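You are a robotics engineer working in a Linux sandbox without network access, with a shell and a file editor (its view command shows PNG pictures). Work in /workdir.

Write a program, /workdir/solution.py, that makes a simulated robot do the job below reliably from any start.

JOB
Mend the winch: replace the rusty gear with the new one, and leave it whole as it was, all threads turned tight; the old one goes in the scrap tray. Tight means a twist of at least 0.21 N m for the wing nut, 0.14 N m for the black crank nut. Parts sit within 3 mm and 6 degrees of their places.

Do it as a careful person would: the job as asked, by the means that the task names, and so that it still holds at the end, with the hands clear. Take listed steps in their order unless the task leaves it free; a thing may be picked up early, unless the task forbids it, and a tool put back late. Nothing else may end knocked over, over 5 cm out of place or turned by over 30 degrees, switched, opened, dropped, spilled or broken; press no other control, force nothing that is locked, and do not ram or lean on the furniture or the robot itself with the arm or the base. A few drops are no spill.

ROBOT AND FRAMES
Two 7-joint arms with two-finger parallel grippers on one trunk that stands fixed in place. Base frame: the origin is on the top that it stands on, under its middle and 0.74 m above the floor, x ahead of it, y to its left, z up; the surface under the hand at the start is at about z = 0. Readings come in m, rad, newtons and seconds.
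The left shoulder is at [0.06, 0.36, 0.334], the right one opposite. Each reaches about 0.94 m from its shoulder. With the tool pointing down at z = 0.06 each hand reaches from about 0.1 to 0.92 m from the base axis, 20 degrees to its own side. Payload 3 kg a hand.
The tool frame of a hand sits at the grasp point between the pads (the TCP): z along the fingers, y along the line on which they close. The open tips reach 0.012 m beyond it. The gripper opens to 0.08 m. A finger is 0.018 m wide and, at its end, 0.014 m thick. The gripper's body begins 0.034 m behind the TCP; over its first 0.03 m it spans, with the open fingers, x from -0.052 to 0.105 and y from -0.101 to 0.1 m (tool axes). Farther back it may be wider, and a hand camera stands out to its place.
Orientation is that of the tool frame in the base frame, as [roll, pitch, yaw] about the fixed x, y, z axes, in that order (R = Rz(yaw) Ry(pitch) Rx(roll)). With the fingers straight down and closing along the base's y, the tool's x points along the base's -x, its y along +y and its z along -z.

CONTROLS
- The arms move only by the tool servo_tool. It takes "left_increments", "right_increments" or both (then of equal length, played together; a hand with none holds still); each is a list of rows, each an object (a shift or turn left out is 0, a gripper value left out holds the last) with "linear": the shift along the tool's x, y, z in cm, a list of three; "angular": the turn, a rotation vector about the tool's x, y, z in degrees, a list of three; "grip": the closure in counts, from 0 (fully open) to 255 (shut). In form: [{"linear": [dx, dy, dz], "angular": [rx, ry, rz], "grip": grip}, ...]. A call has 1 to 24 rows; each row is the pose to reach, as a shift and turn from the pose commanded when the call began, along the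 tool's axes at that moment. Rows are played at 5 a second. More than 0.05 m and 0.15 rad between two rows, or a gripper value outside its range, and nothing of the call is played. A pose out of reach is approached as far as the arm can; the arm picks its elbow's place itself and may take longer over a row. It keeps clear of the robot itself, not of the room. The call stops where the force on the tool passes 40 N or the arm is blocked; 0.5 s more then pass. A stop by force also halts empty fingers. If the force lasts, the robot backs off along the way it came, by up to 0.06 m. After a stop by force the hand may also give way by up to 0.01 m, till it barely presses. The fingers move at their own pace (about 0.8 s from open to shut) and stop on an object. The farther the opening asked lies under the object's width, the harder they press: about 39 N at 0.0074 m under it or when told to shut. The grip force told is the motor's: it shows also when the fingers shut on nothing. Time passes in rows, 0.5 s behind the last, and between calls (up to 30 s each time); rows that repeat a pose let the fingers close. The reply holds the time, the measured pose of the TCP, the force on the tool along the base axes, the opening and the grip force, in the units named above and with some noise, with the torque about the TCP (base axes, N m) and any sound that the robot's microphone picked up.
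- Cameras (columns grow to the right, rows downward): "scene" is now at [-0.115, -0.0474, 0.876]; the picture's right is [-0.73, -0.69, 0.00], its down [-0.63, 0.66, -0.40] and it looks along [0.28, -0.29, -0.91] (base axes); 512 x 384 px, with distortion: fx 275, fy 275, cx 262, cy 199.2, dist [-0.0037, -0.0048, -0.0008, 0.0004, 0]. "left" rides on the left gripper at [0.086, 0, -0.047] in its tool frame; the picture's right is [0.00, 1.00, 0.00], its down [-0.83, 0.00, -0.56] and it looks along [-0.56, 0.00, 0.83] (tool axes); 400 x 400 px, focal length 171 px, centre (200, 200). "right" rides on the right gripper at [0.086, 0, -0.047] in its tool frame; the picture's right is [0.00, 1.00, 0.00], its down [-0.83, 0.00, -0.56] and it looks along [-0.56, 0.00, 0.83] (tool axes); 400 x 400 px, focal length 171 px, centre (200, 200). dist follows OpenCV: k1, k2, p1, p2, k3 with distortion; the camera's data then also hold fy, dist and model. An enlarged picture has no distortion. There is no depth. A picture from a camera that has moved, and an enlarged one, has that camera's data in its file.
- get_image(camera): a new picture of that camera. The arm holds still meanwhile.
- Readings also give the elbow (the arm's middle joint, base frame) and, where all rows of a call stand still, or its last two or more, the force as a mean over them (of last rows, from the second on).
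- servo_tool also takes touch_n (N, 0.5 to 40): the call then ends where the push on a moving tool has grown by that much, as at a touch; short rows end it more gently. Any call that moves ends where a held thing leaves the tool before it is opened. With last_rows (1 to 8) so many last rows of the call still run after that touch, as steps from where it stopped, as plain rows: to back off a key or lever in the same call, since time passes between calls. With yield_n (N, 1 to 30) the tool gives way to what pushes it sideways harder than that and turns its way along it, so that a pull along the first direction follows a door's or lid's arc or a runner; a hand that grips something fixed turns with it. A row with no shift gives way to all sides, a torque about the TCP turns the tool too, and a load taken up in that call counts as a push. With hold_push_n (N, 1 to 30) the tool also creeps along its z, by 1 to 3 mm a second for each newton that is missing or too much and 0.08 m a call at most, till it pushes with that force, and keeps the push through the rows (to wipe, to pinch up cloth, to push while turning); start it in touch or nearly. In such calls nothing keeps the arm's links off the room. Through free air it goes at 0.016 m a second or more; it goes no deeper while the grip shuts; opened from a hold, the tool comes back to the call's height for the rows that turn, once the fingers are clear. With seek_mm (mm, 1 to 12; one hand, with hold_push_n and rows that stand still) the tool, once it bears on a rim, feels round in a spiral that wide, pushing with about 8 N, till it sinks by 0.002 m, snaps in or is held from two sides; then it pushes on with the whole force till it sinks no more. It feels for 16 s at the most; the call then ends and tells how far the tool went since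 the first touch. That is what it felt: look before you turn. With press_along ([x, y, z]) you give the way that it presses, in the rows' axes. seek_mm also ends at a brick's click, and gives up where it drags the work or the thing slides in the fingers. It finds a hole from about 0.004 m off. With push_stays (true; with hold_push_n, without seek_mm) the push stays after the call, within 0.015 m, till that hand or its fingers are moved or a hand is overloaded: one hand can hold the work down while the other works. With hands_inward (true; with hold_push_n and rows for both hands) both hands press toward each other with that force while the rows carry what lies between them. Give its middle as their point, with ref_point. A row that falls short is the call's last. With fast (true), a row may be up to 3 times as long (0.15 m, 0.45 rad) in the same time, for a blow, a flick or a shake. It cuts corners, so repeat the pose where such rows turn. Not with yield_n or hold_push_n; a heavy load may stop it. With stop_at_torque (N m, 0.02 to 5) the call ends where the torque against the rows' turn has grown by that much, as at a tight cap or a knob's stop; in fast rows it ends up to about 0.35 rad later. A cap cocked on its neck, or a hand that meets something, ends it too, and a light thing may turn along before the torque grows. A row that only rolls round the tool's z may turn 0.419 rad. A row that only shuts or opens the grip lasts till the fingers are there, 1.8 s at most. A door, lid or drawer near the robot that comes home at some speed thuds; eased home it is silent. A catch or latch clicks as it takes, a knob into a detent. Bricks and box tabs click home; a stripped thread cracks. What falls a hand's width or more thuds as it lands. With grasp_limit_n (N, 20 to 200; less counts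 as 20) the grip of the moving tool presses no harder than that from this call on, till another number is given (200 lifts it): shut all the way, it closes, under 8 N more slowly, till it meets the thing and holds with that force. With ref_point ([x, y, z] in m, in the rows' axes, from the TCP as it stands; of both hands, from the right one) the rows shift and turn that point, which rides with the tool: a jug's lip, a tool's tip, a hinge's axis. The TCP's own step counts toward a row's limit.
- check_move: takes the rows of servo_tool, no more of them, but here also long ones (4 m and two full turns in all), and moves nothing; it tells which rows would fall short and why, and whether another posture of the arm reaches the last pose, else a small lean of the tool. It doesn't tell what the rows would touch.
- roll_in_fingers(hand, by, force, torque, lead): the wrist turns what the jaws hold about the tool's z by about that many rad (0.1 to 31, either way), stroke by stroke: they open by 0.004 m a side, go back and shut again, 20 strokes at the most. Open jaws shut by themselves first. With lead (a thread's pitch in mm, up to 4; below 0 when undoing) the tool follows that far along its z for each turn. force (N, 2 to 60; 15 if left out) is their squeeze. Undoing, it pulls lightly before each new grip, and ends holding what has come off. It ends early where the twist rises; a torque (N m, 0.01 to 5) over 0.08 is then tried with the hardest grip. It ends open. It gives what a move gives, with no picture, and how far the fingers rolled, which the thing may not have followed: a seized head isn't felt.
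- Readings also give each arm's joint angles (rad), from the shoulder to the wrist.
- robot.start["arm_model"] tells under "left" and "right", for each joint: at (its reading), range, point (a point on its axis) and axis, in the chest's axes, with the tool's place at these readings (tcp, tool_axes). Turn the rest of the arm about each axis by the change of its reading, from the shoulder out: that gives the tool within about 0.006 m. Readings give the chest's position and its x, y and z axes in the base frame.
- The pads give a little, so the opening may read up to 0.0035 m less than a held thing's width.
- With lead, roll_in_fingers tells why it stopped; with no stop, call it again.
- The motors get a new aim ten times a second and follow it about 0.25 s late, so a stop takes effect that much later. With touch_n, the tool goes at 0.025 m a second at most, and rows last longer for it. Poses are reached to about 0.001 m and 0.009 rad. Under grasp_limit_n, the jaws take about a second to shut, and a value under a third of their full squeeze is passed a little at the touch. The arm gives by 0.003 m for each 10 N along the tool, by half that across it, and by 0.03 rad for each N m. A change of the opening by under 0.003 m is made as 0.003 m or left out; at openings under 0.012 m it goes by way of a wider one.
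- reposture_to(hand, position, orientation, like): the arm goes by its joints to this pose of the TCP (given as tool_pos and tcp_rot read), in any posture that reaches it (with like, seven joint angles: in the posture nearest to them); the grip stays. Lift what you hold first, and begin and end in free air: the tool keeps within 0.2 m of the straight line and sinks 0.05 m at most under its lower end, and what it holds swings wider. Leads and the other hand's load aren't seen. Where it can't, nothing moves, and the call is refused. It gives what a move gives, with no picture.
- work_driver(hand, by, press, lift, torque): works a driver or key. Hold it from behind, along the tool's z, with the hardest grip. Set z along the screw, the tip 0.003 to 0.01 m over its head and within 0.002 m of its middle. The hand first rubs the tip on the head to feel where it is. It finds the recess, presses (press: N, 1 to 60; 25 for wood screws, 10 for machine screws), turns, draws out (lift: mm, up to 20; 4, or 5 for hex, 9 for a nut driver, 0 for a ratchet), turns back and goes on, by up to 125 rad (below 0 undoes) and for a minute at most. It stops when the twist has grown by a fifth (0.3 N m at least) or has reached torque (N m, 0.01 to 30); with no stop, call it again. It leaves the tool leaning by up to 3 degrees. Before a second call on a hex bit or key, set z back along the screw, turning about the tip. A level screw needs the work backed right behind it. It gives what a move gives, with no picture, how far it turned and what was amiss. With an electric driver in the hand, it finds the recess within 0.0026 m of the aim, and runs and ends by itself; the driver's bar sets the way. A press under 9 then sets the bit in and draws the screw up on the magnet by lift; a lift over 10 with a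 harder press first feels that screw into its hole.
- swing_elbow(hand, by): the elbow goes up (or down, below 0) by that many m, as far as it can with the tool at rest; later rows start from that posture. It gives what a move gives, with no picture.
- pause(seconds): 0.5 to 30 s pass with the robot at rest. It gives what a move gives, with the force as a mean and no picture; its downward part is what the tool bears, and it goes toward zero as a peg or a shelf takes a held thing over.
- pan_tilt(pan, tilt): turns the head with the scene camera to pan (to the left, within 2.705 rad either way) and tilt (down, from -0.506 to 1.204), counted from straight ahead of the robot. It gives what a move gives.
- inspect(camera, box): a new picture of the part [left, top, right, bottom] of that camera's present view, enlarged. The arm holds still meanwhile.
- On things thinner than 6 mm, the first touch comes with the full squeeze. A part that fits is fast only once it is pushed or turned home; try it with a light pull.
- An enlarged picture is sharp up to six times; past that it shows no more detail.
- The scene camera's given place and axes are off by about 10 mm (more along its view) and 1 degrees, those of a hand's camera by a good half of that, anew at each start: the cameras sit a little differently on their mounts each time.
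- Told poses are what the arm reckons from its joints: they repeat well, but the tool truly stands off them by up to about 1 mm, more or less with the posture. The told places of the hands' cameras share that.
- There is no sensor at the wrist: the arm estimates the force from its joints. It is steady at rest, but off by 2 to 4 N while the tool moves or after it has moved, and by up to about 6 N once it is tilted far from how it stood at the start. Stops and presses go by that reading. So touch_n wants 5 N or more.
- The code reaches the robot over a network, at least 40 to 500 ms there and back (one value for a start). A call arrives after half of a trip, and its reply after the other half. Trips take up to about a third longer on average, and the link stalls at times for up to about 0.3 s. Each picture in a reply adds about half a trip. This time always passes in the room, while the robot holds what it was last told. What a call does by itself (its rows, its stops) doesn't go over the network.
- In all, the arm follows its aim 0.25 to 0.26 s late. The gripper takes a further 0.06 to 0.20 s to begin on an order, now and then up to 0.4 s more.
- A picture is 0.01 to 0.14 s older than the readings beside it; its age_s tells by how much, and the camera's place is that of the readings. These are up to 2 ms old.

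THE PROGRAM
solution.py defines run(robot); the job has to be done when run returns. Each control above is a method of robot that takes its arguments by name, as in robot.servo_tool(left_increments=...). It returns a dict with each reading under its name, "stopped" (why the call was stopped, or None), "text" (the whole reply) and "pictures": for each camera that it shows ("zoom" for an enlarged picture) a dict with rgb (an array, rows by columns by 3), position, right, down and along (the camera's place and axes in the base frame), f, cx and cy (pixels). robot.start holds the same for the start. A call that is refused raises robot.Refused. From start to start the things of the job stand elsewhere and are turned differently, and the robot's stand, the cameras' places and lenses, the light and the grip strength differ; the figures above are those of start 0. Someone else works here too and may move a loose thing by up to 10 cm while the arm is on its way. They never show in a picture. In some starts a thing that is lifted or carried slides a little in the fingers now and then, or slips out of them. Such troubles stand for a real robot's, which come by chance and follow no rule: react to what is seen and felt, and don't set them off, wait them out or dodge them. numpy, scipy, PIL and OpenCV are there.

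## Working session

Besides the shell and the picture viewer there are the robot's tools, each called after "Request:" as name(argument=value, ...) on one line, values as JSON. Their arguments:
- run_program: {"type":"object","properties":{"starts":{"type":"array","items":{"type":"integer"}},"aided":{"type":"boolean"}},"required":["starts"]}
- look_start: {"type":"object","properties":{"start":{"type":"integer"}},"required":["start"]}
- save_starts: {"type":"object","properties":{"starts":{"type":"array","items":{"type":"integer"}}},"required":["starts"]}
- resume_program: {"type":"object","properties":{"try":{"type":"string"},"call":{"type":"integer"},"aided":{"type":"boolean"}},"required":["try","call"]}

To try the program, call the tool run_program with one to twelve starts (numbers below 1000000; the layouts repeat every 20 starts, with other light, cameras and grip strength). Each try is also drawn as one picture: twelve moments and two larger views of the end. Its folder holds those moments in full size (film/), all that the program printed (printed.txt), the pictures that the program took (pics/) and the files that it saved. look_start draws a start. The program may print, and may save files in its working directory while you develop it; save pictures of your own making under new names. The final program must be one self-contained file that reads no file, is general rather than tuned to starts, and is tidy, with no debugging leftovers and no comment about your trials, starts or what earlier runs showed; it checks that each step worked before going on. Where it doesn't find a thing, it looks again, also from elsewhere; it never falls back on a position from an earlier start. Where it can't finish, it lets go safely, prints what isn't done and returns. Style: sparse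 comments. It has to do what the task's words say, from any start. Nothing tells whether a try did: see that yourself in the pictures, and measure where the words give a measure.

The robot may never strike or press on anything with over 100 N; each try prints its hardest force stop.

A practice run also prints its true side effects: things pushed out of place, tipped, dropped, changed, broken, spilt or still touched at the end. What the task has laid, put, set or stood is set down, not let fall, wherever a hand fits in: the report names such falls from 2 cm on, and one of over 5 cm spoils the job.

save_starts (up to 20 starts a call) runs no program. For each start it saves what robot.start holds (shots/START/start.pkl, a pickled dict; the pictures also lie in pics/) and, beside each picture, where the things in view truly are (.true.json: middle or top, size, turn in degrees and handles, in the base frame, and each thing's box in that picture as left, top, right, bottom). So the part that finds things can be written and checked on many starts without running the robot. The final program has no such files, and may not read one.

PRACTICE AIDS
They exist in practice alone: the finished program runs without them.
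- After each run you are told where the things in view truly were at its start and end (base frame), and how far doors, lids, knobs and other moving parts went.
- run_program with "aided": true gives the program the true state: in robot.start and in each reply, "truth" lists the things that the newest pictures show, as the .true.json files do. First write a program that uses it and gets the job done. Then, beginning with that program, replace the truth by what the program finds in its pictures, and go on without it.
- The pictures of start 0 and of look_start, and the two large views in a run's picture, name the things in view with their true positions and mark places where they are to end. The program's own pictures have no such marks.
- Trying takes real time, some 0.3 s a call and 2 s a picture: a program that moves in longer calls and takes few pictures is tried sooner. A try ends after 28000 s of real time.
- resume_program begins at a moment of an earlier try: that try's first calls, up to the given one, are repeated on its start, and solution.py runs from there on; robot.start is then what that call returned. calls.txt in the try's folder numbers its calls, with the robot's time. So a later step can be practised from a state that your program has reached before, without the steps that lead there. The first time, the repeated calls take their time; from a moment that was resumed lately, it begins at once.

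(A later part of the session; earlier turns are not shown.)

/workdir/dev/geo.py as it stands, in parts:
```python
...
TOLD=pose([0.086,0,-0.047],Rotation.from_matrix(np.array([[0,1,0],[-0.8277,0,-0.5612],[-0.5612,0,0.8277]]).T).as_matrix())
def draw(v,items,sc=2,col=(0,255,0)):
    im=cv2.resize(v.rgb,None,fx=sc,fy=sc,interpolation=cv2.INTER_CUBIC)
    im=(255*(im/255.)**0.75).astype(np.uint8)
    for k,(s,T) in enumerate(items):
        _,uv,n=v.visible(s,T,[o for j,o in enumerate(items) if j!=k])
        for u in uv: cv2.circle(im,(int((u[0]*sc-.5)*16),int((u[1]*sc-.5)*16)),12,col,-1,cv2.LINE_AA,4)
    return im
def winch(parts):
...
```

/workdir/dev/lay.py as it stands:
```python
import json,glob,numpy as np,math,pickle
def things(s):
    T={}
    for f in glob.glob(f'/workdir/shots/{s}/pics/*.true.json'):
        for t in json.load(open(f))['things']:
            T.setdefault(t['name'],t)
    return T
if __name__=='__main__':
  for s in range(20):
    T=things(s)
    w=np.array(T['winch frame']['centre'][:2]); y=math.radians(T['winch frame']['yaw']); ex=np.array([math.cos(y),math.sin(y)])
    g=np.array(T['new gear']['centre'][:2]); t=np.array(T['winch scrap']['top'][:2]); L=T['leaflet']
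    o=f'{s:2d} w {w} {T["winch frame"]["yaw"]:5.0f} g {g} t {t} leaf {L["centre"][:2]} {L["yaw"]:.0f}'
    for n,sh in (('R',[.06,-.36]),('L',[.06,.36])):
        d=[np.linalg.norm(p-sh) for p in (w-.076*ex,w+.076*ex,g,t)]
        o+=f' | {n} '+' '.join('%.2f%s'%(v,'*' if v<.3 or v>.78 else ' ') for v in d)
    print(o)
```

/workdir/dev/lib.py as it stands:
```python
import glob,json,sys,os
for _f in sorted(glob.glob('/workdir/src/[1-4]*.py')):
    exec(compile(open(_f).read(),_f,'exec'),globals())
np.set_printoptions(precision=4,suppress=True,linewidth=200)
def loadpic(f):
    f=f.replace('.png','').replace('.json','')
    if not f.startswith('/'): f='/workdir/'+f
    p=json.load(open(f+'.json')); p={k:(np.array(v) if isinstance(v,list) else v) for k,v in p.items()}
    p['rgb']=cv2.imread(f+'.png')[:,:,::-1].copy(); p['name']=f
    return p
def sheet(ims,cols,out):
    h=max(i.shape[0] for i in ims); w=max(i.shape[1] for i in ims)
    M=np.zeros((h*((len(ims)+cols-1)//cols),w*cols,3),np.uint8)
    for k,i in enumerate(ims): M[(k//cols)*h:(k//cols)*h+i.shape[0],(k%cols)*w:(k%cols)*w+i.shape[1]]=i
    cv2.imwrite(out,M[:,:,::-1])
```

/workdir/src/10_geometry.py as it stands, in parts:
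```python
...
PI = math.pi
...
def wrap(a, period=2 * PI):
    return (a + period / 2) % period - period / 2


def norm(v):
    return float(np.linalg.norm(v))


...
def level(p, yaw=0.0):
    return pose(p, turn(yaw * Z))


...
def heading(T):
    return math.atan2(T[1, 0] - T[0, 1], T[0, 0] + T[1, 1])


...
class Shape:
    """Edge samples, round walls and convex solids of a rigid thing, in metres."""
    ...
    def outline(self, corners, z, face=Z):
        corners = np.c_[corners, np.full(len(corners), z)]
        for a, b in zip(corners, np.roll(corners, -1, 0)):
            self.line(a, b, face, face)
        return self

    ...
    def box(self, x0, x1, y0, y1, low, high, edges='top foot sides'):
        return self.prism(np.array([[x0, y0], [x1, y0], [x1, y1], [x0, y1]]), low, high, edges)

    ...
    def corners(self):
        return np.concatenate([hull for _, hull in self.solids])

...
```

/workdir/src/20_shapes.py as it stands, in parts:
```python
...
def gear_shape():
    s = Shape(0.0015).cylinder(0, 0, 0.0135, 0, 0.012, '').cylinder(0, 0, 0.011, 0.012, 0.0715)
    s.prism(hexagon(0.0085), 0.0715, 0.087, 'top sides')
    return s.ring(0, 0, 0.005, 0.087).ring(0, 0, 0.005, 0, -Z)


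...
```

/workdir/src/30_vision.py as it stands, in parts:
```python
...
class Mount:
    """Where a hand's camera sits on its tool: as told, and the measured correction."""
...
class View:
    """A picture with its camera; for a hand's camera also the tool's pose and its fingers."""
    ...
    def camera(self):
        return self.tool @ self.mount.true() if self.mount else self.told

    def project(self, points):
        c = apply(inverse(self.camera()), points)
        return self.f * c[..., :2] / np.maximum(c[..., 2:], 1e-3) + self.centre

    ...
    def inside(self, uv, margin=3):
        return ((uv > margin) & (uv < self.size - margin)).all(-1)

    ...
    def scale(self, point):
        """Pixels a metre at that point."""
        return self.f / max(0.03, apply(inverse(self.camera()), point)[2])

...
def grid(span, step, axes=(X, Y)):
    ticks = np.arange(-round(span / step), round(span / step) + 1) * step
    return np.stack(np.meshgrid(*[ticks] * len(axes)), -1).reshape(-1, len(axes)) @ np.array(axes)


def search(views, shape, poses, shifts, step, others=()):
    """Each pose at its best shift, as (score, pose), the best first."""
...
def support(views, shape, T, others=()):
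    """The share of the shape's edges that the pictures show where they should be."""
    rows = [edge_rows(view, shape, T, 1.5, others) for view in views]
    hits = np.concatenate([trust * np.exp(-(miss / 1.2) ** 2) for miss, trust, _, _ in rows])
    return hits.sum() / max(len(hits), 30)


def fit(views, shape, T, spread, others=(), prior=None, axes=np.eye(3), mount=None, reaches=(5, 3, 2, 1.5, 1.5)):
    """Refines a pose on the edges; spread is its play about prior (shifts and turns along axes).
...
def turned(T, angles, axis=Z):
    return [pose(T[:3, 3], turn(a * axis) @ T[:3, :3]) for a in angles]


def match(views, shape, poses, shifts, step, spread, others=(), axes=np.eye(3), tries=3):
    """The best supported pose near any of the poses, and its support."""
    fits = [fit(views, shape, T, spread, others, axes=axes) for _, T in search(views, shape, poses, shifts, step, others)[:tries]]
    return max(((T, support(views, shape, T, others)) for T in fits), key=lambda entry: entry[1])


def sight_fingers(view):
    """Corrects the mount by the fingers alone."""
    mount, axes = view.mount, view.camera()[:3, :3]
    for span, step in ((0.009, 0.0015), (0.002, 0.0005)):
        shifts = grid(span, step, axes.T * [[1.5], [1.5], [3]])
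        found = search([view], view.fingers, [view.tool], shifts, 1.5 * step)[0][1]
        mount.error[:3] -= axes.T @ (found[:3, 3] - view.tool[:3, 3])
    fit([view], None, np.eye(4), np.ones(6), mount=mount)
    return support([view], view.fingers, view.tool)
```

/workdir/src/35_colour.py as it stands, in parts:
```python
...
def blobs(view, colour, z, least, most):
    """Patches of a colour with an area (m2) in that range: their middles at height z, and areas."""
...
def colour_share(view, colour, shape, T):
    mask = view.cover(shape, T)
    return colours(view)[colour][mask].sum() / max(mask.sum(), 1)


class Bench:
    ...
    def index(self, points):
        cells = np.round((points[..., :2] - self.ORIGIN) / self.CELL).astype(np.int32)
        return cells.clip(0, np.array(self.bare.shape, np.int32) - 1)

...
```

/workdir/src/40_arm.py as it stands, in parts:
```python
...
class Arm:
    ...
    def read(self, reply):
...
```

Request:
run_program(starts=[30,31,32,33,35,36,37,39], aided=true)

```text
start 30: the program ran to its end; ended at 44 s after 20 calls; force stops 0; side effects: none; picture: runs/019_start30/film.png
truly, at the start (base frame, m): winch frame middle [0.34, 0.05, 0.055], turned -21.0 degrees; new gear middle [0.476, -0.262, 0.044], turned -30.0 degrees; winch cover plate middle [0.34, 0.05, 0.06], turned -21.0 degrees; winch crank middle [0.38, 0.073, 0.106], turned -21.0 degrees; black crank nut middle [0.367, 0.04, 0.108], turned -21.0 degrees; winch scrap top [0.151, -0.19, 0.004], turned 154.0 degrees; oil can middle [0.63, 0.38, 0.093], turned -75.0 degrees; leaflet middle [0.601, 0.009, 0.133], turned -83.0 degrees; wire brush middle [0.62, -0.52, 0.02], turned -98.0 degrees
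truly, at the end (base frame, m): winch frame middle [0.34, 0.05, 0.055], turned -21.0 degrees; new gear middle [0.476, -0.262, 0.044], turned -30.0 degrees; winch cover plate middle [0.34, 0.05, 0.06], turned -21.0 degrees; winch crank middle [0.38, 0.073, 0.106], turned -21.0 degrees; wing nut middle [0.269, 0.078, 0.067], turned -21.0 degrees; black crank nut middle [0.367, 0.04, 0.108], turned -21.0 degrees; rusty gear middle [0.367, 0.04, 0.056], turned -21.0 degrees; winch scrap top [0.151, -0.19, 0.004], turned 154.0 degrees; wire brush middle [0.62, -0.52, 0.02], turned -98.0 degrees
fingers 0.8552681568037916 [-1.038  3.966  7.6    8.19   0.174 -0.266]
fingers 0.833306000990492 [-2.435  1.917 -2.437  4.553 -1.901 -4.041]
right [ 0.396 -0.412  0.33 ] [-0.353 -0.672  0.187  2.691  0.126  1.117  0.737]
   blue []
   gold [(array([ 0.475, -0.261]), 0.0016)]
   red []
right [ 0.31  -0.102  0.33 ] [ 0.607 -0.597  0.18   2.641  0.113  1.096 -0.869]
   blue [(array([0.34 , 0.027]), 0.0111)]
   gold [(array([ 0.472, -0.262]), 0.0017)]
   red [(array([ 0.132, -0.214]), 0.0074)]
   out 0.8 1.0
right [ 0.304 -0.612  0.33 ] [-0.019 -0.813 -0.696  2.637 -0.517  1.23  -1.925]
   blue []
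   gold [(array([ 0.474, -0.269]), 0.0016), (array([0.315, 0.006]), 0.0009)]
   red [(array([ 0.153, -0.201]), 0.0137)]
[-0.368 -0.672 -0.398  2.658 -0.272  1.131 -0.55 ]
[-0.52  -0.642 -0.26   2.663 -0.176  1.11  -0.637] 0.0005368925300284647 25.7 None
left [0.397 0.41  0.33 ] [-0.33  -0.668  0.169  2.691  0.112  1.115  0.759]
   blue []
   gold []
   red []
left [0.311 0.101 0.33 ] [ 0.627 -0.59   0.164  2.637  0.098  1.094 -0.86 ]
   blue [(array([0.315, 0.072]), 0.0082)]
   gold [(array([ 0.477, -0.265]), 0.0017)]
   red [(array([ 0.147, -0.194]), 0.0139)]
   out 0.8 0.6360759493670886
left [0.304 0.611 0.33 ] [ 0.007 -0.829 -0.716  2.635 -0.539  1.244 -1.902]
   blue [(array([0.334, 0.079]), 0.0071)]
   gold [(array([0.318, 0.093]), 0.0008), (array([ 0.478, -0.27 ]), 0.0015)]
   red [(array([ 0.147, -0.202]), 0.0093)]
[-0.342 -0.679 -0.419  2.658 -0.29   1.138 -0.531]
[-0.435 -0.658 -0.335  2.662 -0.23   1.122 -0.586] 0.00028299570968767795 43.4 None

start 31: the program ran to its end; ended at 40 s after 19 calls; force stops 0; side effects: none; picture: runs/019_start31/film.png
truly, at the start (base frame, m): winch frame middle [0.236, 0.117, 0.055], turned -56.0 degrees; new gear middle [0.408, -0.019, 0.044], turned -113.0 degrees; winch cover plate middle [0.236, 0.117, 0.06], turned -56.0 degrees; winch crank middle [0.281, 0.113, 0.106], turned -56.0 degrees; wing nut middle [0.194, 0.181, 0.067], turned -56.0 degrees; black crank nut middle [0.252, 0.093, 0.108], turned -56.0 degrees; winch scrap top [0.233, -0.161, 0.004], turned -38.0 degrees; oil can middle [0.63, 0.38, 0.093], turned -75.0 degrees; leaflet middle [0.592, -0.148, 0.133], turned -86.0 degrees
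truly, at the end (base frame, m): winch frame middle [0.236, 0.117, 0.055], turned -56.0 degrees; new gear middle [0.408, -0.019, 0.044], turned -113.0 degrees; winch cover plate middle [0.236, 0.117, 0.06], turned -56.0 degrees; winch crank middle [0.281, 0.113, 0.106], turned -56.0 degrees; wing nut middle [0.194, 0.181, 0.067], turned -56.0 degrees; black crank nut middle [0.252, 0.093, 0.108], turned -56.0 degrees; rusty gear middle [0.252, 0.093, 0.056], turned -56.0 degrees; winch scrap top [0.233, -0.161, 0.004], turned -38.0 degrees; wire brush middle [0.62, -0.52, 0.02], turned -98.0 degrees
fingers 0.8719738247417768 [ 0.564 -1.292  1.938  7.173 -4.073 -2.584]
fingers 0.845219527760152 [1.585 0.276 4.45  2.583 4.997 5.993]
right [ 0.397 -0.41   0.33 ] [-0.136 -0.66  -0.012  2.695 -0.009  1.105  0.859]
   blue []
   gold []
   red []
right [ 0.311 -0.101  0.33 ] [ 0.813 -0.585 -0.012  2.641 -0.009  1.087 -0.761]
   blue [(array([0.246, 0.075]), 0.0087)]
   gold [(array([ 0.407, -0.023]), 0.0013)]
   red []
   out 0.8 1.0
right [ 0.303 -0.611  0.33 ] [ 0.175 -0.955 -0.84   2.62  -0.667  1.335 -1.785]
   blue []
   gold [(array([ 0.407, -0.026]), 0.0018)]
   red [(array([ 0.238, -0.165]), 0.0124)]
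[-0.164 -0.74  -0.578  2.649 -0.407  1.176 -0.429]
[-0.7   -0.623 -0.094  2.667 -0.058  1.098 -0.733] 0.0008305334883838681 23.3 None
left [0.396 0.411 0.329] [-0.403 -0.677  0.234  2.691  0.164  1.119  0.709]
   blue []
   gold []
   red []
left [0.31  0.102 0.33 ] [ 0.527 -0.609  0.255  2.642  0.161  1.096 -0.908]
   blue [(array([0.22 , 0.157]), 0.0087)]
   gold [(array([ 0.409, -0.017]), 0.0013)]
   red [(array([ 0.234, -0.155]), 0.0151)]
   out 0.8 0.6044303797468354
left [0.304 0.612 0.33 ] [-0.061 -0.785 -0.661  2.639 -0.482  1.216 -1.957]
   blue [(array([0.238, 0.159]), 0.0071)]
   gold [(array([0.234, 0.182]), 0.0007), (array([ 0.41 , -0.008]), 0.0016)]
   red [(array([ 0.236, -0.158]), 0.0099)]
[-0.408 -0.663 -0.361  2.662 -0.246  1.124 -0.572]
[-0.576 -0.635 -0.208  2.665 -0.14   1.105 -0.667] 0.0006841829541384545 40.4 None

start 32: the program ran to its end; ended at 38 s after 18 calls; force stops 0; side effects: none; picture: runs/019_start32/film.png
truly, at the start (base frame, m): winch frame middle [0.239, 0.015, 0.055], turned -75.0 degrees; new gear middle [0.397, -0.225, 0.044], turned 94.0 degrees; winch cover plate middle [0.239, 0.015, 0.06], turned -75.0 degrees; winch crank middle [0.281, -0.004, 0.106], turned -75.0 degrees; wing nut middle [0.22, 0.088, 0.067], turned -75.0 degrees; wing nut middle [0.259, -0.059, 0.067], turned -75.0 degrees; black crank nut middle [0.247, -0.013, 0.108], turned -75.0 degrees; winch scrap top [0.342, -0.468, 0.004], turned -58.0 degrees; leaflet middle [0.59, -0.085, 0.133], turned -98.0 degrees; oil can middle [0.63, 0.28, 0.093], turned -75.0 degrees; scrap tray middle [0.342, -0.468, 0.018], turned -58.0 degrees
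truly, at the end (base frame, m): winch frame middle [0.239, 0.015, 0.055], turned -75.0 degrees; new gear middle [0.397, -0.225, 0.044], turned 94.0 degrees; winch cover plate middle [0.239, 0.015, 0.06], turned -75.0 degrees; winch crank middle [0.281, -0.004, 0.106], turned -75.0 degrees; wing nut middle [0.22, 0.088, 0.067], turned -75.0 degrees; wing nut middle [0.259, -0.059, 0.067], turned -75.0 degrees; black crank nut middle [0.247, -0.013, 0.108], turned -75.0 degrees; rusty gear middle [0.247, -0.013, 0.056], turned -75.0 degrees; winch scrap top [0.342, -0.468, 0.004], turned -58.0 degrees; scrap tray middle [0.342, -0.468, 0.018], turned -58.0 degrees; wire brush middle [0.62, -0.62, 0.02], turned -98.0 degrees
fingers 0.9536985218120821 [ 3.03  -1.947 -7.777 -0.665 -0.794  2.484]
fingers 0.8096312350062761 [-0.493 -2.109 -3.82   4.102  0.287 -1.358]
right [ 0.396 -0.41   0.33 ] [-0.349 -0.674  0.188  2.693  0.124  1.115  0.747]
   blue []
   gold [(array([ 0.395, -0.222]), 0.0015)]
   red [(array([ 0.338, -0.471]), 0.0074)]
right [ 0.311 -0.101  0.33 ] [ 0.609 -0.592  0.178  2.637  0.112  1.094 -0.867]
   blue [(array([ 0.254, -0.049]), 0.0066)]
   gold [(array([ 0.397, -0.227]), 0.0013)]
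   red []
   out 0.8 1.0
right [ 0.303 -0.612  0.33 ] [-0.017 -0.81  -0.695  2.635 -0.515  1.237 -1.923]
   blue [(array([ 0.247, -0.055]), 0.0066)]
   gold [(array([ 0.396, -0.227]), 0.0017)]
   red [(array([ 0.342, -0.474]), 0.0116)]
[-0.368 -0.675 -0.396  2.66  -0.272  1.134 -0.548]
[-0.464 -0.654 -0.309  2.663 -0.209  1.119 -0.606] 0.0007545917978014193 22.0 None
left [0.396 0.411 0.33 ] [-0.145 -0.658 -0.003  2.691 -0.005  1.112  0.855]
   blue []
   gold []
   red []
left [0.311 0.102 0.33 ] [ 0.812 -0.588 -0.01   2.644 -0.009  1.084 -0.764]
   blue [(array([0.239, 0.055]), 0.0091)]
   gold [(array([ 0.399, -0.223]), 0.0017)]
   red [(array([ 0.342, -0.461]), 0.0131)]
   out 0.8 0.0
   out 0.5 0.39490445859872614
left [0.366 0.528 0.33 ] [ 0.291 -0.819 -0.703  2.637 -0.525  1.239 -1.616]
   blue [(array([0.245, 0.058]), 0.0071)]
   gold [(array([0.255, 0.078]), 0.0004), (array([ 0.4  , -0.222]), 0.002)]
   red [(array([ 0.343, -0.457]), 0.0112)]
[ 0.014 -0.696 -0.471  2.656 -0.325  1.147 -0.504]
[-0.36  -0.628 -0.131  2.667 -0.084  1.1   -0.716] 0.00037435729524475125 38.2 None

start 33: the program ran to its end; ended at 40 s after 18 calls; force stops 0; side effects: none; picture: runs/019_start33/film.png
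truly, at the start (base frame, m): winch frame middle [0.213, 0.085, 0.055], turned -80.0 degrees; new gear middle [0.339, 0.052, 0.044], turned -90.0 degrees; winch cover plate middle [0.213, 0.085, 0.06], turned -80.0 degrees; winch crank middle [0.253, 0.062, 0.106], turned -80.0 degrees; wing nut middle [0.201, 0.16, 0.067], turned -80.0 degrees; wing nut middle [0.226, 0.01, 0.067], turned -80.0 degrees; black crank nut middle [0.218, 0.056, 0.108], turned -80.0 degrees; winch scrap top [0.262, -0.136, 0.004], turned 72.0 degrees; oil can middle [0.63, 0.58, 0.093], turned -75.0 degrees; leaflet middle [0.501, 0.188, 0.133], turned -89.0 degrees; wire brush middle [0.62, -0.32, 0.02], turned -98.0 degrees
truly, at the end (base frame, m): winch frame middle [0.213, 0.085, 0.055], turned -80.0 degrees; new gear middle [0.339, 0.052, 0.044], turned -90.0 degrees; winch cover plate middle [0.213, 0.085, 0.06], turned -80.0 degrees; winch crank middle [0.253, 0.062, 0.106], turned -80.0 degrees; wing nut middle [0.201, 0.16, 0.067], turned -80.0 degrees; wing nut middle [0.226, 0.01, 0.067], turned -80.0 degrees; black crank nut middle [0.218, 0.056, 0.108], turned -80.0 degrees; rusty gear middle [0.218, 0.056, 0.056], turned -80.0 degrees; winch scrap top [0.262, -0.136, 0.004], turned 72.0 degrees; wire brush middle [0.62, -0.32, 0.02], turned -98.0 degrees; oil can middle [0.63, 0.58, 0.093], turned -75.0 degrees; scrap tray middle [0.262, -0.136, 0.018], turned 72.0 degrees
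fingers 0.8565558978846355 [ 3.527  3.902 -4.514  2.596 -0.765 -2.307]
fingers 0.8672617207213861 [-0.543  3.591  3.551  3.048 -5.292 -2.953]
right [ 0.396 -0.411  0.33 ] [-0.168 -0.661  0.017  2.693  0.009  1.11   0.846]
   blue []
   gold []
   red []
right [ 0.31  -0.101  0.33 ] [ 0.787 -0.585  0.014  2.641  0.005  1.087 -0.78 ]
   blue [(array([0.228, 0.02 ]), 0.0064)]
   gold [(array([0.339, 0.05 ]), 0.0012)]
   red [(array([ 0.263, -0.134]), 0.012)]
   out 0.8 0.0
   out 0.5 0.14968152866242038
right [ 0.396 -0.411  0.33 ] [ 0.415 -0.756 -0.515  2.679 -0.375  1.175 -1.4  ]
   blue []
   gold [(array([0.339, 0.054]), 0.0014)]
   red [(array([ 0.249, -0.138]), 0.0114)]
[ 0.199 -0.695 -0.319  2.688 -0.227  1.134 -0.583]
[ 0.054 -0.672 -0.187  2.691 -0.133  1.117 -0.67 ] 0.0005913692761363998 21.6 None
left [0.396 0.411 0.33 ] [-0.417 -0.677  0.248  2.688  0.169  1.122  0.707]
   blue []
   gold []
   red []
left [0.31  0.101 0.33 ] [ 0.52  -0.609  0.264  2.639  0.162  1.098 -0.908]
   blue [(array([0.214, 0.127]), 0.0085)]
   gold [(array([0.34 , 0.057]), 0.001)]
   red [(array([ 0.267, -0.126]), 0.0149)]
   out 0.8 1.0
left [0.304 0.612 0.33 ] [-0.084 -0.775 -0.646  2.641 -0.464  1.208 -1.969]
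   blue [(array([0.222, 0.135]), 0.0068)]
   gold [(array([0.344, 0.058]), 0.0019)]
   red []
[-0.428 -0.661 -0.344  2.662 -0.23   1.122 -0.586]
[-0.592 -0.634 -0.194  2.665 -0.127  1.105 -0.675] 9.362695683362847e-05 40.2 None

start 35: the program ran to its end; ended at 39 s after 19 calls; force stops 0; side effects: none; picture: runs/019_start35/film.png
truly, at the start (base frame, m): winch frame middle [0.249, -0.122, 0.055], turned -87.0 degrees; new gear middle [0.415, -0.196, 0.044], turned 175.0 degrees; winch cover plate middle [0.249, -0.122, 0.06], turned -87.0 degrees; winch crank middle [0.286, -0.149, 0.106], turned -87.0 degrees; wing nut middle [0.245, -0.046, 0.067], turned -87.0 degrees; wing nut middle [0.254, -0.197, 0.067], turned -87.0 degrees; black crank nut middle [0.251, -0.151, 0.108], turned -87.0 degrees; rusty gear middle [0.251, -0.151, 0.056], turned -87.0 degrees; winch scrap top [0.291, -0.532, 0.004], turned -129.0 degrees; leaflet middle [0.608, -0.185, 0.133], turned -90.0 degrees; scrap tray middle [0.291, -0.532, 0.018], turned -129.0 degrees; wire brush middle [0.62, -0.67, 0.02], turned -98.0 degrees; oil can middle [0.63, 0.23, 0.093], turned -75.0 degrees
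truly, at the end (base frame, m): winch frame middle [0.249, -0.122, 0.055], turned -87.0 degrees; new gear middle [0.415, -0.196, 0.044], turned 175.0 degrees; winch cover plate middle [0.249, -0.122, 0.06], turned -87.0 degrees; winch crank middle [0.286, -0.149, 0.106], turned -87.0 degrees; wing nut middle [0.245, -0.046, 0.067], turned -87.0 degrees; wing nut middle [0.254, -0.197, 0.067], turned -87.0 degrees; black crank nut middle [0.251, -0.151, 0.108], turned -87.0 degrees; rusty gear middle [0.251, -0.151, 0.056], turned -87.0 degrees; winch scrap top [0.291, -0.532, 0.004], turned -129.0 degrees; scrap tray middle [0.291, -0.532, 0.018], turned -129.0 degrees; oil can middle [0.63, 0.23, 0.093], turned -75.0 degrees; wire brush middle [0.62, -0.67, 0.02], turned -98.0 degrees
fingers 0.8506193640665601 [ 3.27  -0.908  2.638  9.74   0.138 -7.04 ]
fingers 0.8325455131789607 [ 3.492 -0.072  5.556  8.351  5.604  1.762]
right [ 0.396 -0.411  0.33 ] [-0.607 -0.721  0.419  2.683  0.3    1.152  0.593]
   blue []
   gold [(array([ 0.413, -0.201]), 0.0015)]
   red [(array([ 0.283, -0.522]), 0.0092)]
right [ 0.31  -0.102  0.33 ] [ 0.36  -0.635  0.407  2.632  0.264  1.122 -0.997]
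   blue [(array([ 0.255, -0.138]), 0.0107)]
   gold [(array([ 0.415, -0.196]), 0.0013)]
   red []
   out 0.8 1.0
right [ 0.304 -0.612  0.33 ] [-0.239 -0.712 -0.511  2.653 -0.358  1.157 -2.061]
   blue [(array([ 0.257, -0.184]), 0.0063)]
   gold [(array([ 0.42 , -0.191]), 0.0016)]
   red [(array([ 0.293, -0.524]), 0.011)]
[-0.567 -0.637 -0.216  2.667 -0.147  1.105 -0.66 ]
[-0.565 -0.637 -0.218  2.667 -0.147  1.105 -0.663] 0.000684570420360153 23.8 None
left [0.396 0.411 0.33 ] [-0.108 -0.661 -0.037  2.693 -0.026  1.112  0.88 ]
   blue []
   gold []
   red []
left [0.31  0.102 0.33 ] [ 0.822 -0.586 -0.021  2.641 -0.01   1.091 -0.763]
   blue [(array([ 0.25 , -0.078]), 0.0093)]
   gold [(array([ 0.411, -0.193]), 0.0016)]
   red [(array([ 0.292, -0.527]), 0.0117)]
   out 0.8 0.0
   out 0.5 0.0
left [0.395 0.411 0.33 ] [ 0.459 -0.778 -0.553  2.677 -0.407  1.19  -1.367]
   blue [(array([ 0.25 , -0.074]), 0.0072)]
   gold [(array([ 0.41 , -0.195]), 0.0017)]
   red [(array([ 0.293, -0.532]), 0.0094)]
[ 0.243 -0.705 -0.361  2.684 -0.257  1.143 -0.562]
[ 0.094 -0.677 -0.225  2.69  -0.159  1.122 -0.651] 0.0005822023458640542 38.5 None

start 36: the program ran to its end; ended at 43 s after 19 calls; force stops 0; side effects: none; picture: runs/019_start36/film.png
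truly, at the start (base frame, m): winch frame middle [0.305, 0.074, 0.055], turned -118.0 degrees; new gear middle [0.255, -0.175, 0.044], turned -40.0 degrees; winch cover plate middle [0.305, 0.074, 0.06], turned -118.0 degrees; winch crank middle [0.323, 0.032, 0.106], turned -118.0 degrees; wing nut middle [0.34, 0.141, 0.067], turned -118.0 degrees; wing nut middle [0.27, 0.007, 0.067], turned -118.0 degrees; black crank nut middle [0.292, 0.048, 0.108], turned -118.0 degrees; winch scrap top [0.112, -0.153, 0.004], turned -169.0 degrees; leaflet middle [0.589, -0.09, 0.133], turned -81.0 degrees; oil can middle [0.63, 0.38, 0.093], turned -75.0 degrees
truly, at the end (base frame, m): winch frame middle [0.305, 0.074, 0.055], turned -118.0 degrees; new gear middle [0.255, -0.175, 0.044], turned -40.0 degrees; winch cover plate middle [0.305, 0.074, 0.06], turned -118.0 degrees; winch crank middle [0.323, 0.032, 0.106], turned -118.0 degrees; wing nut middle [0.34, 0.141, 0.067], turned -118.0 degrees; wing nut middle [0.27, 0.007, 0.067], turned -118.0 degrees; black crank nut middle [0.292, 0.048, 0.108], turned -118.0 degrees; rusty gear middle [0.292, 0.048, 0.056], turned -118.0 degrees; winch scrap top [0.112, -0.153, 0.004], turned -169.0 degrees; wire brush middle [0.62, -0.52, 0.02], turned -98.0 degrees
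fingers 0.9336539235536662 [ -0.285   0.341 -13.467   0.488  -0.432  -0.362]
fingers 0.8152766698360543 [-3.41  -1.567  2.046 -0.182  1.576  2.811]
right [ 0.396 -0.411  0.33 ] [-0.274 -0.663  0.117  2.691  0.077  1.11   0.782]
   blue []
   gold []
   red []
right [ 0.311 -0.102  0.33 ] [ 0.674 -0.59   0.117  2.639  0.073  1.093 -0.838]
   blue []
   gold [(array([ 0.255, -0.177]), 0.0008)]
   red [(array([ 0.101, -0.159]), 0.0124)]
   out 0.8 1.0
right [ 0.304 -0.611  0.33 ] [ 0.058 -0.86  -0.752  2.632 -0.572  1.264 -1.871]
   blue []
   gold [(array([ 0.254, -0.18 ]), 0.0015)]
   red [(array([ 0.136, -0.159]), 0.0078)]
[-0.279 -0.698 -0.475  2.655 -0.333  1.148 -0.499]
[-0.716 -0.623 -0.075  2.667 -0.054  1.096 -0.738] 0.0008761612379690616 25.5 None
left [0.396 0.411 0.33 ] [-0.347 -0.672  0.183  2.693  0.124  1.114  0.745]
   blue []
   gold []
   red []
left [0.311 0.101 0.33 ] [ 0.613 -0.595  0.176  2.641  0.11   1.091 -0.867]
   blue [(array([0.312, 0.106]), 0.0108)]
   gold [(array([ 0.256, -0.168]), 0.0015)]
   red [(array([ 0.114, -0.149]), 0.0145)]
   out 0.8 0.5759493670886076
left [0.303 0.611 0.33 ] [-0.019 -0.819 -0.698  2.639 -0.515  1.232 -1.927]
   blue [(array([0.307, 0.124]), 0.0072)]
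   gold [(array([ 0.256, -0.172]), 0.0014)]
   red [(array([ 0.117, -0.146]), 0.0094)]
[-0.368 -0.675 -0.394  2.66  -0.274  1.133 -0.543]
[-0.468 -0.654 -0.305  2.663 -0.209  1.119 -0.602] 0.0003653486888976648 43.2 None

start 37: the program ran to its end; ended at 43 s after 20 calls; force stops 0; side effects: none; picture: runs/019_start37/film.png
truly, at the start (base frame, m): winch frame middle [0.297, 0.178, 0.055], turned -73.0 degrees; new gear middle [0.429, -0.031, 0.044], turned 134.0 degrees; winch cover plate middle [0.297, 0.178, 0.06], turned -73.0 degrees; winch crank middle [0.339, 0.161, 0.106], turned -73.0 degrees; black crank nut middle [0.305, 0.151, 0.108], turned -73.0 degrees; winch scrap top [0.194, -0.086, 0.004], turned -137.0 degrees; leaflet middle [0.585, 0.08, 0.133], turned -86.0 degrees; oil can middle [0.63, 0.48, 0.093], turned -75.0 degrees
truly, at the end (base frame, m): winch frame middle [0.297, 0.178, 0.055], turned -73.0 degrees; new gear middle [0.429, -0.031, 0.044], turned 134.0 degrees; winch cover plate middle [0.297, 0.178, 0.06], turned -73.0 degrees; winch crank middle [0.339, 0.161, 0.106], turned -73.0 degrees; wing nut middle [0.274, 0.251, 0.067], turned -73.0 degrees; black crank nut middle [0.305, 0.151, 0.108], turned -73.0 degrees; rusty gear middle [0.305, 0.151, 0.056], turned -73.0 degrees; winch scrap top [0.194, -0.086, 0.004], turned -137.0 degrees
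fingers 0.9321689185875942 [ 0.785  5.795  0.214  4.043 -3.557 -4.793]
fingers 0.8953104621607162 [-4.321 -2.571  0.053 -4.621  1.398 -2.245]
right [ 0.396 -0.411  0.329] [-0.117 -0.658 -0.031  2.693 -0.023  1.108  0.871]
   blue []
   gold []
   red []
right [ 0.31  -0.101  0.33 ] [ 0.834 -0.585 -0.03   2.641 -0.021  1.087 -0.754]
   blue [(array([0.3  , 0.134]), 0.0085)]
   gold [(array([ 0.427, -0.032]), 0.0013)]
   red [(array([ 0.194, -0.096]), 0.0136)]
   out 0.8 0.3259493670886076
right [ 0.304 -0.611  0.329] [ 0.176 -0.949 -0.84   2.618 -0.667  1.339 -1.787]
   blue []
   gold [(array([ 0.43 , -0.027]), 0.0018)]
   red [(array([ 0.194, -0.087]), 0.0134)]
[-0.152 -0.742 -0.586  2.648 -0.417  1.18  -0.422]
[-0.621 -0.628 -0.164  2.667 -0.108  1.1   -0.693] 0.0012578560355836932 25.7 None
left [0.396 0.411 0.33 ] [-0.511 -0.698  0.333  2.686  0.232  1.134  0.654]
   blue []
   gold []
   red []
left [0.31  0.101 0.33 ] [ 0.443 -0.621  0.333  2.639  0.211  1.105 -0.953]
   blue [(array([0.289, 0.208]), 0.0144)]
   gold [(array([ 0.425, -0.027]), 0.0014)]
   red [(array([ 0.195, -0.072]), 0.0105)]
   out 0.8 1.0
left [0.303 0.612 0.33 ] [-0.159 -0.745 -0.583  2.649 -0.415  1.182 -2.014]
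   blue [(array([0.289, 0.228]), 0.0079)]
   gold [(array([ 0.424, -0.029]), 0.0014)]
   red [(array([ 0.196, -0.072]), 0.0108)]
[-0.496 -0.648 -0.279  2.663 -0.19   1.115 -0.618]
[-0.494 -0.648 -0.281  2.663 -0.192  1.115 -0.621] 0.00041480177169509066 42.8 None

start 39: the program ran to its end; ended at 39 s after 19 calls; force stops 0; side effects: none; picture: runs/019_start39/film.png
truly, at the start (base frame, m): winch frame middle [0.207, -0.067, 0.055], turned -148.0 degrees; new gear middle [0.327, -0.199, 0.044], turned -50.0 degrees; winch cover plate middle [0.207, -0.067, 0.06], turned -148.0 degrees; winch crank middle [0.201, -0.113, 0.106], turned -148.0 degrees; black crank nut middle [0.182, -0.083, 0.108], turned -148.0 degrees; winch scrap top [0.279, -0.416, 0.004], turned -48.0 degrees; leaflet middle [0.532, -0.236, 0.133], turned -94.0 degrees; oil can middle [0.58, 0.18, 0.093], turned -75.0 degrees; scrap tray middle [0.279, -0.416, 0.018], turned -48.0 degrees; wire brush middle [0.57, -0.72, 0.02], turned -98.0 degrees
truly, at the end (base frame, m): winch frame middle [0.207, -0.067, 0.055], turned -148.0 degrees; new gear middle [0.327, -0.199, 0.044], turned -50.0 degrees; winch cover plate middle [0.207, -0.067, 0.06], turned -148.0 degrees; winch crank middle [0.201, -0.113, 0.106], turned -148.0 degrees; wing nut middle [0.271, -0.027, 0.067], turned -148.0 degrees; wing nut middle [0.142, -0.108, 0.067], turned -148.0 degrees; black crank nut middle [0.182, -0.083, 0.108], turned -148.0 degrees; rusty gear middle [0.182, -0.083, 0.056], turned -148.0 degrees; winch scrap top [0.279, -0.416, 0.004], turned -48.0 degrees; scrap tray middle [0.279, -0.416, 0.018], turned -48.0 degrees; wire brush middle [0.57, -0.72, 0.02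], turned -98.0 degrees; oil can middle [0.58, 0.18, 0.093], turned -75.0 degrees
fingers 0.7845458926087471 [-5.983 -0.067 -1.572  3.213  1.948 -0.716]
fingers 0.8684995335716772 [-1.47   2.777 12.954  4.258 -1.869 -1.44 ]
right [ 0.396 -0.411  0.33 ] [-0.469 -0.693  0.295  2.691  0.206  1.129  0.675]
   blue []
   gold []
   red []
right [ 0.31  -0.102  0.33 ] [ 0.49  -0.611  0.29   2.637  0.182  1.105 -0.927]
   blue [(array([ 0.239, -0.061]), 0.0077), (array([0.599, 0.156]), 0.0069)]
   gold [(array([ 0.327, -0.193]), 0.0005)]
   red []
   out 0.8 1.0
right [ 0.304 -0.612  0.33 ] [-0.119 -0.759 -0.616  2.642 -0.44   1.196 -1.995]
   blue [(array([0.587, 0.728]), 0.0219)]
   gold [(array([ 0.33 , -0.192]), 0.0015), (array([ 0.24, -0.08]), 0.0006)]
   red [(array([ 0.283, -0.4  ]), 0.0062)]
[-0.459 -0.653 -0.316  2.662 -0.209  1.119 -0.606]
[-0.684 -0.625 -0.106  2.667 -0.07   1.1   -0.73 ] 0.0003451153128032589 24.0 None
left [0.396 0.411 0.33 ] [-0.208 -0.661  0.054  2.693  0.035  1.11   0.826]
   blue []
   gold []
   red []
left [0.31  0.102 0.329] [ 0.733 -0.586  0.063  2.642  0.038  1.087 -0.805]
   blue [(array([0.587, 0.154]), 0.0085), (array([ 0.217, -0.039]), 0.0104)]
   gold [(array([ 0.325, -0.192]), 0.0016)]
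   red [(array([ 0.278, -0.399]), 0.0133)]
   out 0.8 0.0
   out 0.5 0.0
left [0.396 0.411 0.33 ] [ 0.37  -0.74  -0.476  2.679 -0.339  1.164 -1.424]
   blue [(array([ 0.219, -0.026]), 0.0075)]
   gold [(array([ 0.237, -0.005]), 0.0006), (array([ 0.327, -0.187]), 0.0018)]
   red [(array([ 0.279, -0.389]), 0.011)]
[ 0.157 -0.686 -0.284  2.69  -0.197  1.124 -0.613]
[-0.033 -0.663 -0.11   2.693 -0.075  1.11  -0.723] 0.00034023244157333073 38.9 None
```

```bash
cd /workdir; ls runs/018_start20 runs/018_start20/pics; grep -h "out 0" runs/01[89]*/printed.txt | tr '\n' ' '
```

```text
runs/018_start20:
calls.txt
film
film.png
pics
printed.txt
solution.py

runs/018_start20/pics:
000_left.json
000_left.png
000_right.json
000_right.png
000_scene.json
000_scene.png
006_right.json
006_right.png
009_right.json
009_right.png
011_right.json
011_right.png
016_left.json
016_left.png
019_left.json
019_left.png
021_left.json
021_left.png
   out 0.8 1.0    out 0.8 0.0    out 0.5 0.0    out 0.8 0.879746835443038    out 0.8 0.0    out 0.5 0.0    out 0.8 0.0    out 0.5 0.17834394904458598    out 0.8 1.0    out 0.8 0.0    out 0.5 0.12101910828025478    out 0.8 1.0    out 0.8 0.0    out 0.5 0.1337579617834395    out 0.8 1.0    out 0.8 1.0    out 0.8 0.0    out 0.5 0.0    out 0.8 1.0    out 0.8 0.6360759493670886    out 0.8 0.9145569620253164    out 0.8 1.0    out 0.8 1.0    out 0.8 0.6360759493670886    out 0.8 1.0    out 0.8 0.6044303797468354    out 0.8 1.0    out 0.8 0.0    out 0.5 0.39490445859872614    out 0.8 0.0    out 0.5 0.14968152866242038    out 0.8 1.0    out 0.8 1.0    out 0.8 0.0    out 0.5 0.0    out 0.8 1.0    out 0.8 0.5759493670886076    out 0.8 0.3259493670886076    out 0.8 1.0    out 0.8 1.0    out 0.8 0.0    out 0.5 0.0 
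```

```bash
cd /workdir; cat > /tmp/a.py <<'E'
import sys; sys.path.insert(0,'/workdir/dev')
from geo import *
ims=[]
for f in ('000_left','016_left','017_left','020_left','019_left','022_left','021_left'):
    try: p=loadpic('runs/018_start26/pics/'+f)
    except Exception: continue
    m=Mount(TOLD); v=View(p,m,0.08); s=sight_fingers(v); print(f,s,m.error*1000)
    ims.append(draw(v,[(v.fingers,v.tool)],2)[400:])
sheet(ims,2,'/tmp/m.png')
E
python3 /tmp/a.py; ls runs/018_start26/pics
```

```text
000_left 0.40019891768234905 [ -9.2528 -12.9912 -21.3392  -1.5269   3.6641   8.6395]
021_left 0.7931134414668722 [ 2.3187 -2.0183 -1.6038  0.4978  3.6856  4.9935]
000_left.json
000_left.png
000_right.json
000_right.png
000_scene.json
000_scene.png
007_right.json
007_right.png
010_right.json
010_right.png
012_right.json
012_right.png
018_left.json
018_left.png
021_left.json
021_left.png
023_left.json
023_left.png
```

View /tmp/m.png

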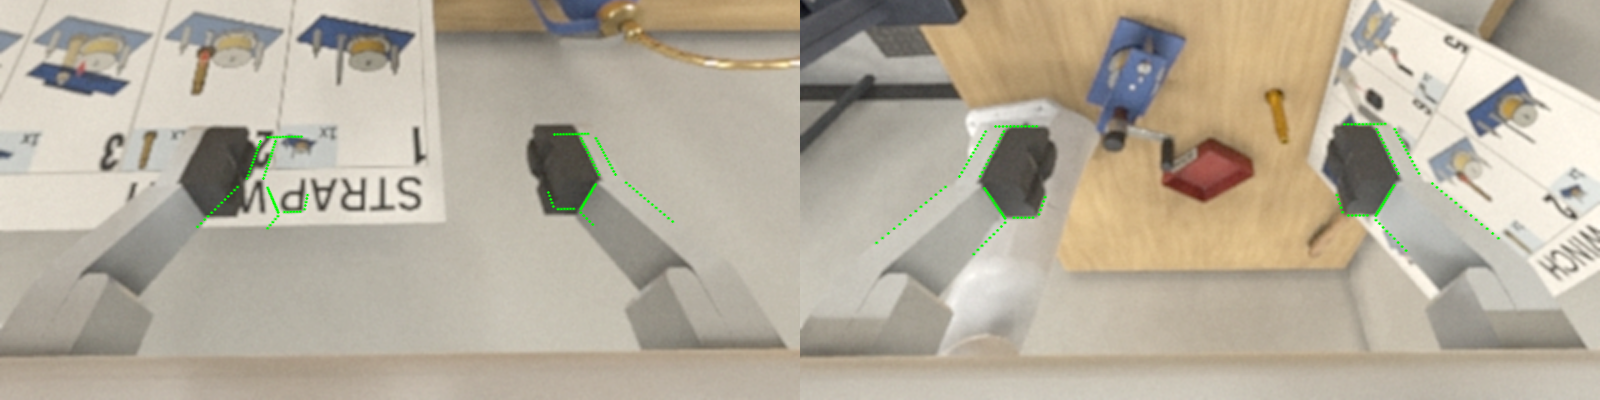

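```bash
cd /workdir; python3 - <<'E'
s=open('src/30_vision.py').read()
s=s[:s.index('def sight_fingers')]
s+='''def sight_fingers(views):
    """Corrects a mount by the fingers alone, starting from the picture that shows them best."""
    mount, found = views[0].mount, []
    for view in views:
        mount.error = np.zeros(6)
        axes = view.camera()[:3, :3]
        for span, step in ((0.009, 0.0015), (0.002, 0.0005)):
            shifts = grid(span, step, axes.T * [[1.5], [1.5], [3]])
            T = search([view], view.fingers, [view.tool], shifts, 1.5 * step)[0][1]
            mount.error[:3] -= axes.T @ (T[:3, 3] - view.tool[:3, 3])
        fit([view], None, np.eye(4), np.ones(6), mount=mount)
        found.append((sum(support([each], each.fingers, each.tool) for each in views), mount.error))
    mount.error = max(found, key=lambda entry: entry[0])[1]
    fit(views, None, np.eye(4), np.ones(6), mount=mount, reaches=(2, 1.5))
'''
open('src/30_vision.py','w').write(s)
E
cat > dev/surv.py <<'E'
from geo import *
import lay,time
RUNS={int(d.split('start')[1])%20:d for d in glob.glob('/workdir/runs/01[789]_start*')}
def truth(s):
    T=lay.things(s)
    if s==18: T['new gear']={'centre':[.236,-.359,0],'yaw':143}; T['winch scrap']={'top':[.181,-.545,0],'yaw':-83}
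    if s==19: T['new gear']={'centre':[.327,-.199,0],'yaw':-50}; T['winch scrap']={'top':[.279,-.416,0],'yaw':-48}
    f=lambda t,k: level(np.array(t[k])*[1,1,0],math.radians(t['yaw']))
    return f(T['winch frame'],'centre'),f(T['new gear'],'centre'),f(T['winch scrap'],'top')
def survey(s):
    views=[]
    for side in ('right','left'):
        m=Mount(TOLD)
        vs=[View(loadpic(f),m,0.08) for f in sorted(glob.glob(RUNS[s]+f'/pics/*{side}.png'))]
        sight_fingers(vs); views+=vs[1:]
    return views
def err(T,U,period=2*PI): return '%5.1f %5.1f %6.1f'%(*((T-U)[:2,3]*1000),np.degrees(wrap(heading(T)-heading(U),period)))
E
cat > /tmp/a.py <<'E'
import sys; sys.path.insert(0,'/workdir/dev')
from surv import *
ON_BENCH=[.01,.01,.001,.003,.003,.2]
def spot(views,shape,colour,period,areas,span,step,da):
    z=shape.corners()[:,2].max()/2.5
    found=sorted((b for v in views for b in blobs(v,colour,z,*areas)),key=lambda b:-b[1])
    out=[];tried=[]
    for p,_ in found:
        if any(norm(p-q)<span for q in tried): continue
        tried.append(p)
        near=sorted((v for v in views if v.inside(v.project(p),10)),key=lambda v:-v.scale(p))[:3]
        if not near: continue
        T,q=match(near,shape,turned(level(p*[1,1,0]),np.arange(0,period,da)),grid(span,step),step,ON_BENCH)
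        c=np.mean([colour_share(v,colour,shape,T) for v in near])
        out.append((q*c,q,c,T))
    return sorted(out,key=lambda e:-e[0])
W=winch('gpwck')
tray2=Shape(0.004).box(-.075,.075,-.06,.06,0,.035)
tray2.outline(np.array([[-0.075, -0.06], [0.075, -0.06], [0.075, 0.06], [-0.075, 0.06]]), 0.0351)
for s in range(int(sys.argv[1]),20,2):
    t0=time.time(); views=survey(s); tw,tg,tt=truth(s); o='%2d'%s; t1=time.time()
    for (shape,colour,period,areas,span,step,da),U in (((W,'blue',2*PI,(.004,.03),.06,.005,.09),tw),((gear_shape(),'gold',PI/3,(.0004,.004),.02,.002,2),tg),((tray2,'red',PI,(.005,.03),.04,.004,.09),tt)):
        r=spot(views,shape,colour,period,areas,span,step,da)
        o+=' | %s q %.2f c %.2f'%(err(r[0][3],U,period),r[0][1],r[0][2])
        wrong=[e for e in r if norm((e[3]-U)[:2,3])>.02]
        o+=' (%.2f %.2f)'%wrong[0][1:3] if wrong else ' '*12
    print(o,'%.1f %.1f'%(t1-t0,time.time()-t1),flush=True)
E
(OMP_NUM_THREADS=1 python3 /tmp/a.py 0 > /tmp/o0 2>&1 &  OMP_NUM_THREADS=1 python3 /tmp/a.py 1 > /tmp/o1 2>&1; wait); sort -n /tmp/o0 /tmp/o1
```

```text
 0 |   0.2  -4.2   -1.1 q 0.68 c 0.46 (0.41 0.41) |   0.3   0.4   19.2 q 0.60 c 0.70             |   0.4  -2.3    3.1 q 0.55 c 0.60             0.8 12.7
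 1 |   1.3  -0.8    1.0 q 0.68 c 0.49 (0.22 0.29) |   0.9   3.7  -25.6 q 0.66 c 0.62 (0.30 0.27) |   0.6   0.7   -0.5 q 0.59 c 0.61             0.8 12.8
 2 |  -0.6   1.8   -0.3 q 0.69 c 0.50 (0.27 0.40) |   2.1  -0.4   -0.0 q 0.71 c 0.72             |  -1.7   2.5   -0.1 q 0.56 c 0.65             0.8 16.4
 3 |  -1.3   1.9    0.5 q 0.73 c 0.52             |  -1.5   1.9   -5.0 q 0.70 c 0.68 (0.38 0.08) |  -2.0   0.6    0.2 q 0.68 c 0.61             0.8 8.6
 4 |   1.3   0.5   -0.5 q 0.74 c 0.53 (0.46 0.48) |   1.2  -0.6  -20.9 q 0.72 c 0.66             |   0.8   2.3   -0.2 q 0.67 c 0.61             0.7 8.3
 5 |  -0.1   2.5    0.2 q 0.64 c 0.51             |  -0.4   0.7  -28.0 q 0.73 c 0.67             |   0.7   1.8    0.1 q 0.55 c 0.56             0.7 8.4
 6 |  -1.0  -1.2    0.1 q 0.66 c 0.46 (0.42 0.27) |   0.7  -2.7   22.9 q 0.62 c 0.76             |  -1.1  -0.2   -0.0 q 0.61 c 0.58             0.7 12.2
 7 |   0.6   2.3   -0.6 q 0.69 c 0.47 (0.31 0.18) |  -0.0   1.2    5.4 q 0.67 c 0.65             |   1.6   3.0    0.3 q 0.69 c 0.78             0.7 12.2
 8 |  -0.6  -1.4    0.0 q 0.64 c 0.47 (0.24 0.32) |  -0.4   2.2   -5.3 q 0.63 c 0.68             |  -4.6   2.5   -2.3 q 0.45 c 0.72             0.7 16.3
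 9 |  -1.4   2.0    0.4 q 0.68 c 0.49 (0.28 0.47) |  -3.1   2.1   11.3 q 0.71 c 0.70             |  -1.3   2.0   -0.6 q 0.60 c 0.57             0.7 15.6
10 |  -0.6  -0.8   -0.2 q 0.71 c 0.48 (0.35 0.12) |  -2.3   0.1   29.7 q 0.53 c 0.80 (0.36 0.05) |  -2.2  -2.9    2.4 q 0.63 c 0.65             0.7 12.5
11 |  -0.2   0.3   -0.4 q 0.70 c 0.48             |   2.1  -2.0   -8.3 q 0.65 c 0.71 (0.39 0.04) |   1.8  -1.9   -0.5 q 0.64 c 0.58             0.7 8.6
12 |   0.8  -0.3   -0.3 q 0.73 c 0.48 (0.35 0.17) |  -0.0  -0.2  -29.1 q 0.66 c 0.81 (0.50 0.02) |   0.7   1.4    0.7 q 0.70 c 0.53             0.7 16.5
13 |   1.0   0.5   -0.7 q 0.67 c 0.46             |   1.2   0.6  -21.7 q 0.69 c 0.67             |   2.7   0.4   -0.2 q 0.60 c 0.63             0.7 8.5
14 |  -0.7  -1.1    0.5 q 0.67 c 0.50 (0.46 0.44) |   0.9  -0.3    5.1 q 0.76 c 0.69             |  -0.3   0.0    0.4 q 0.64 c 0.57             0.7 12.4
15 |  -1.0   0.1    0.0 q 0.70 c 0.49 (0.40 0.42) |  -0.8  -1.4    1.2 q 0.61 c 0.81             |  -2.2  -0.1   -0.5 q 0.64 c 0.56             0.7 16.3
16 |   0.6   1.1    0.5 q 0.67 c 0.50 (0.35 0.12) |  -0.5  -1.3  -23.4 q 0.65 c 0.71             |  -0.6  -4.0    0.2 q 0.58 c 0.55             0.7 11.9
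17 |  -1.8   1.4    0.1 q 0.68 c 0.54             |  -1.1  -2.2  -12.0 q 0.60 c 0.71             |  -2.2   2.8    1.8 q 0.59 c 0.64             0.7 8.3
18 |  -0.6  -0.8   -0.7 q 0.76 c 0.48 (0.27 0.38) |  -1.4   0.6  -24.3 q 0.75 c 0.62 (0.48 0.07) |  -1.1  -2.5    0.4 q 0.62 c 0.65             0.7 12.4
19 |  -0.7   0.7   -0.2 q 0.72 c 0.49 (0.37 0.83) |   0.9  -1.1   -6.9 q 0.65 c 0.65 (0.39 0.06) |  -0.5   0.8   -0.3 q 0.55 c 0.45             0.7 16.3
```

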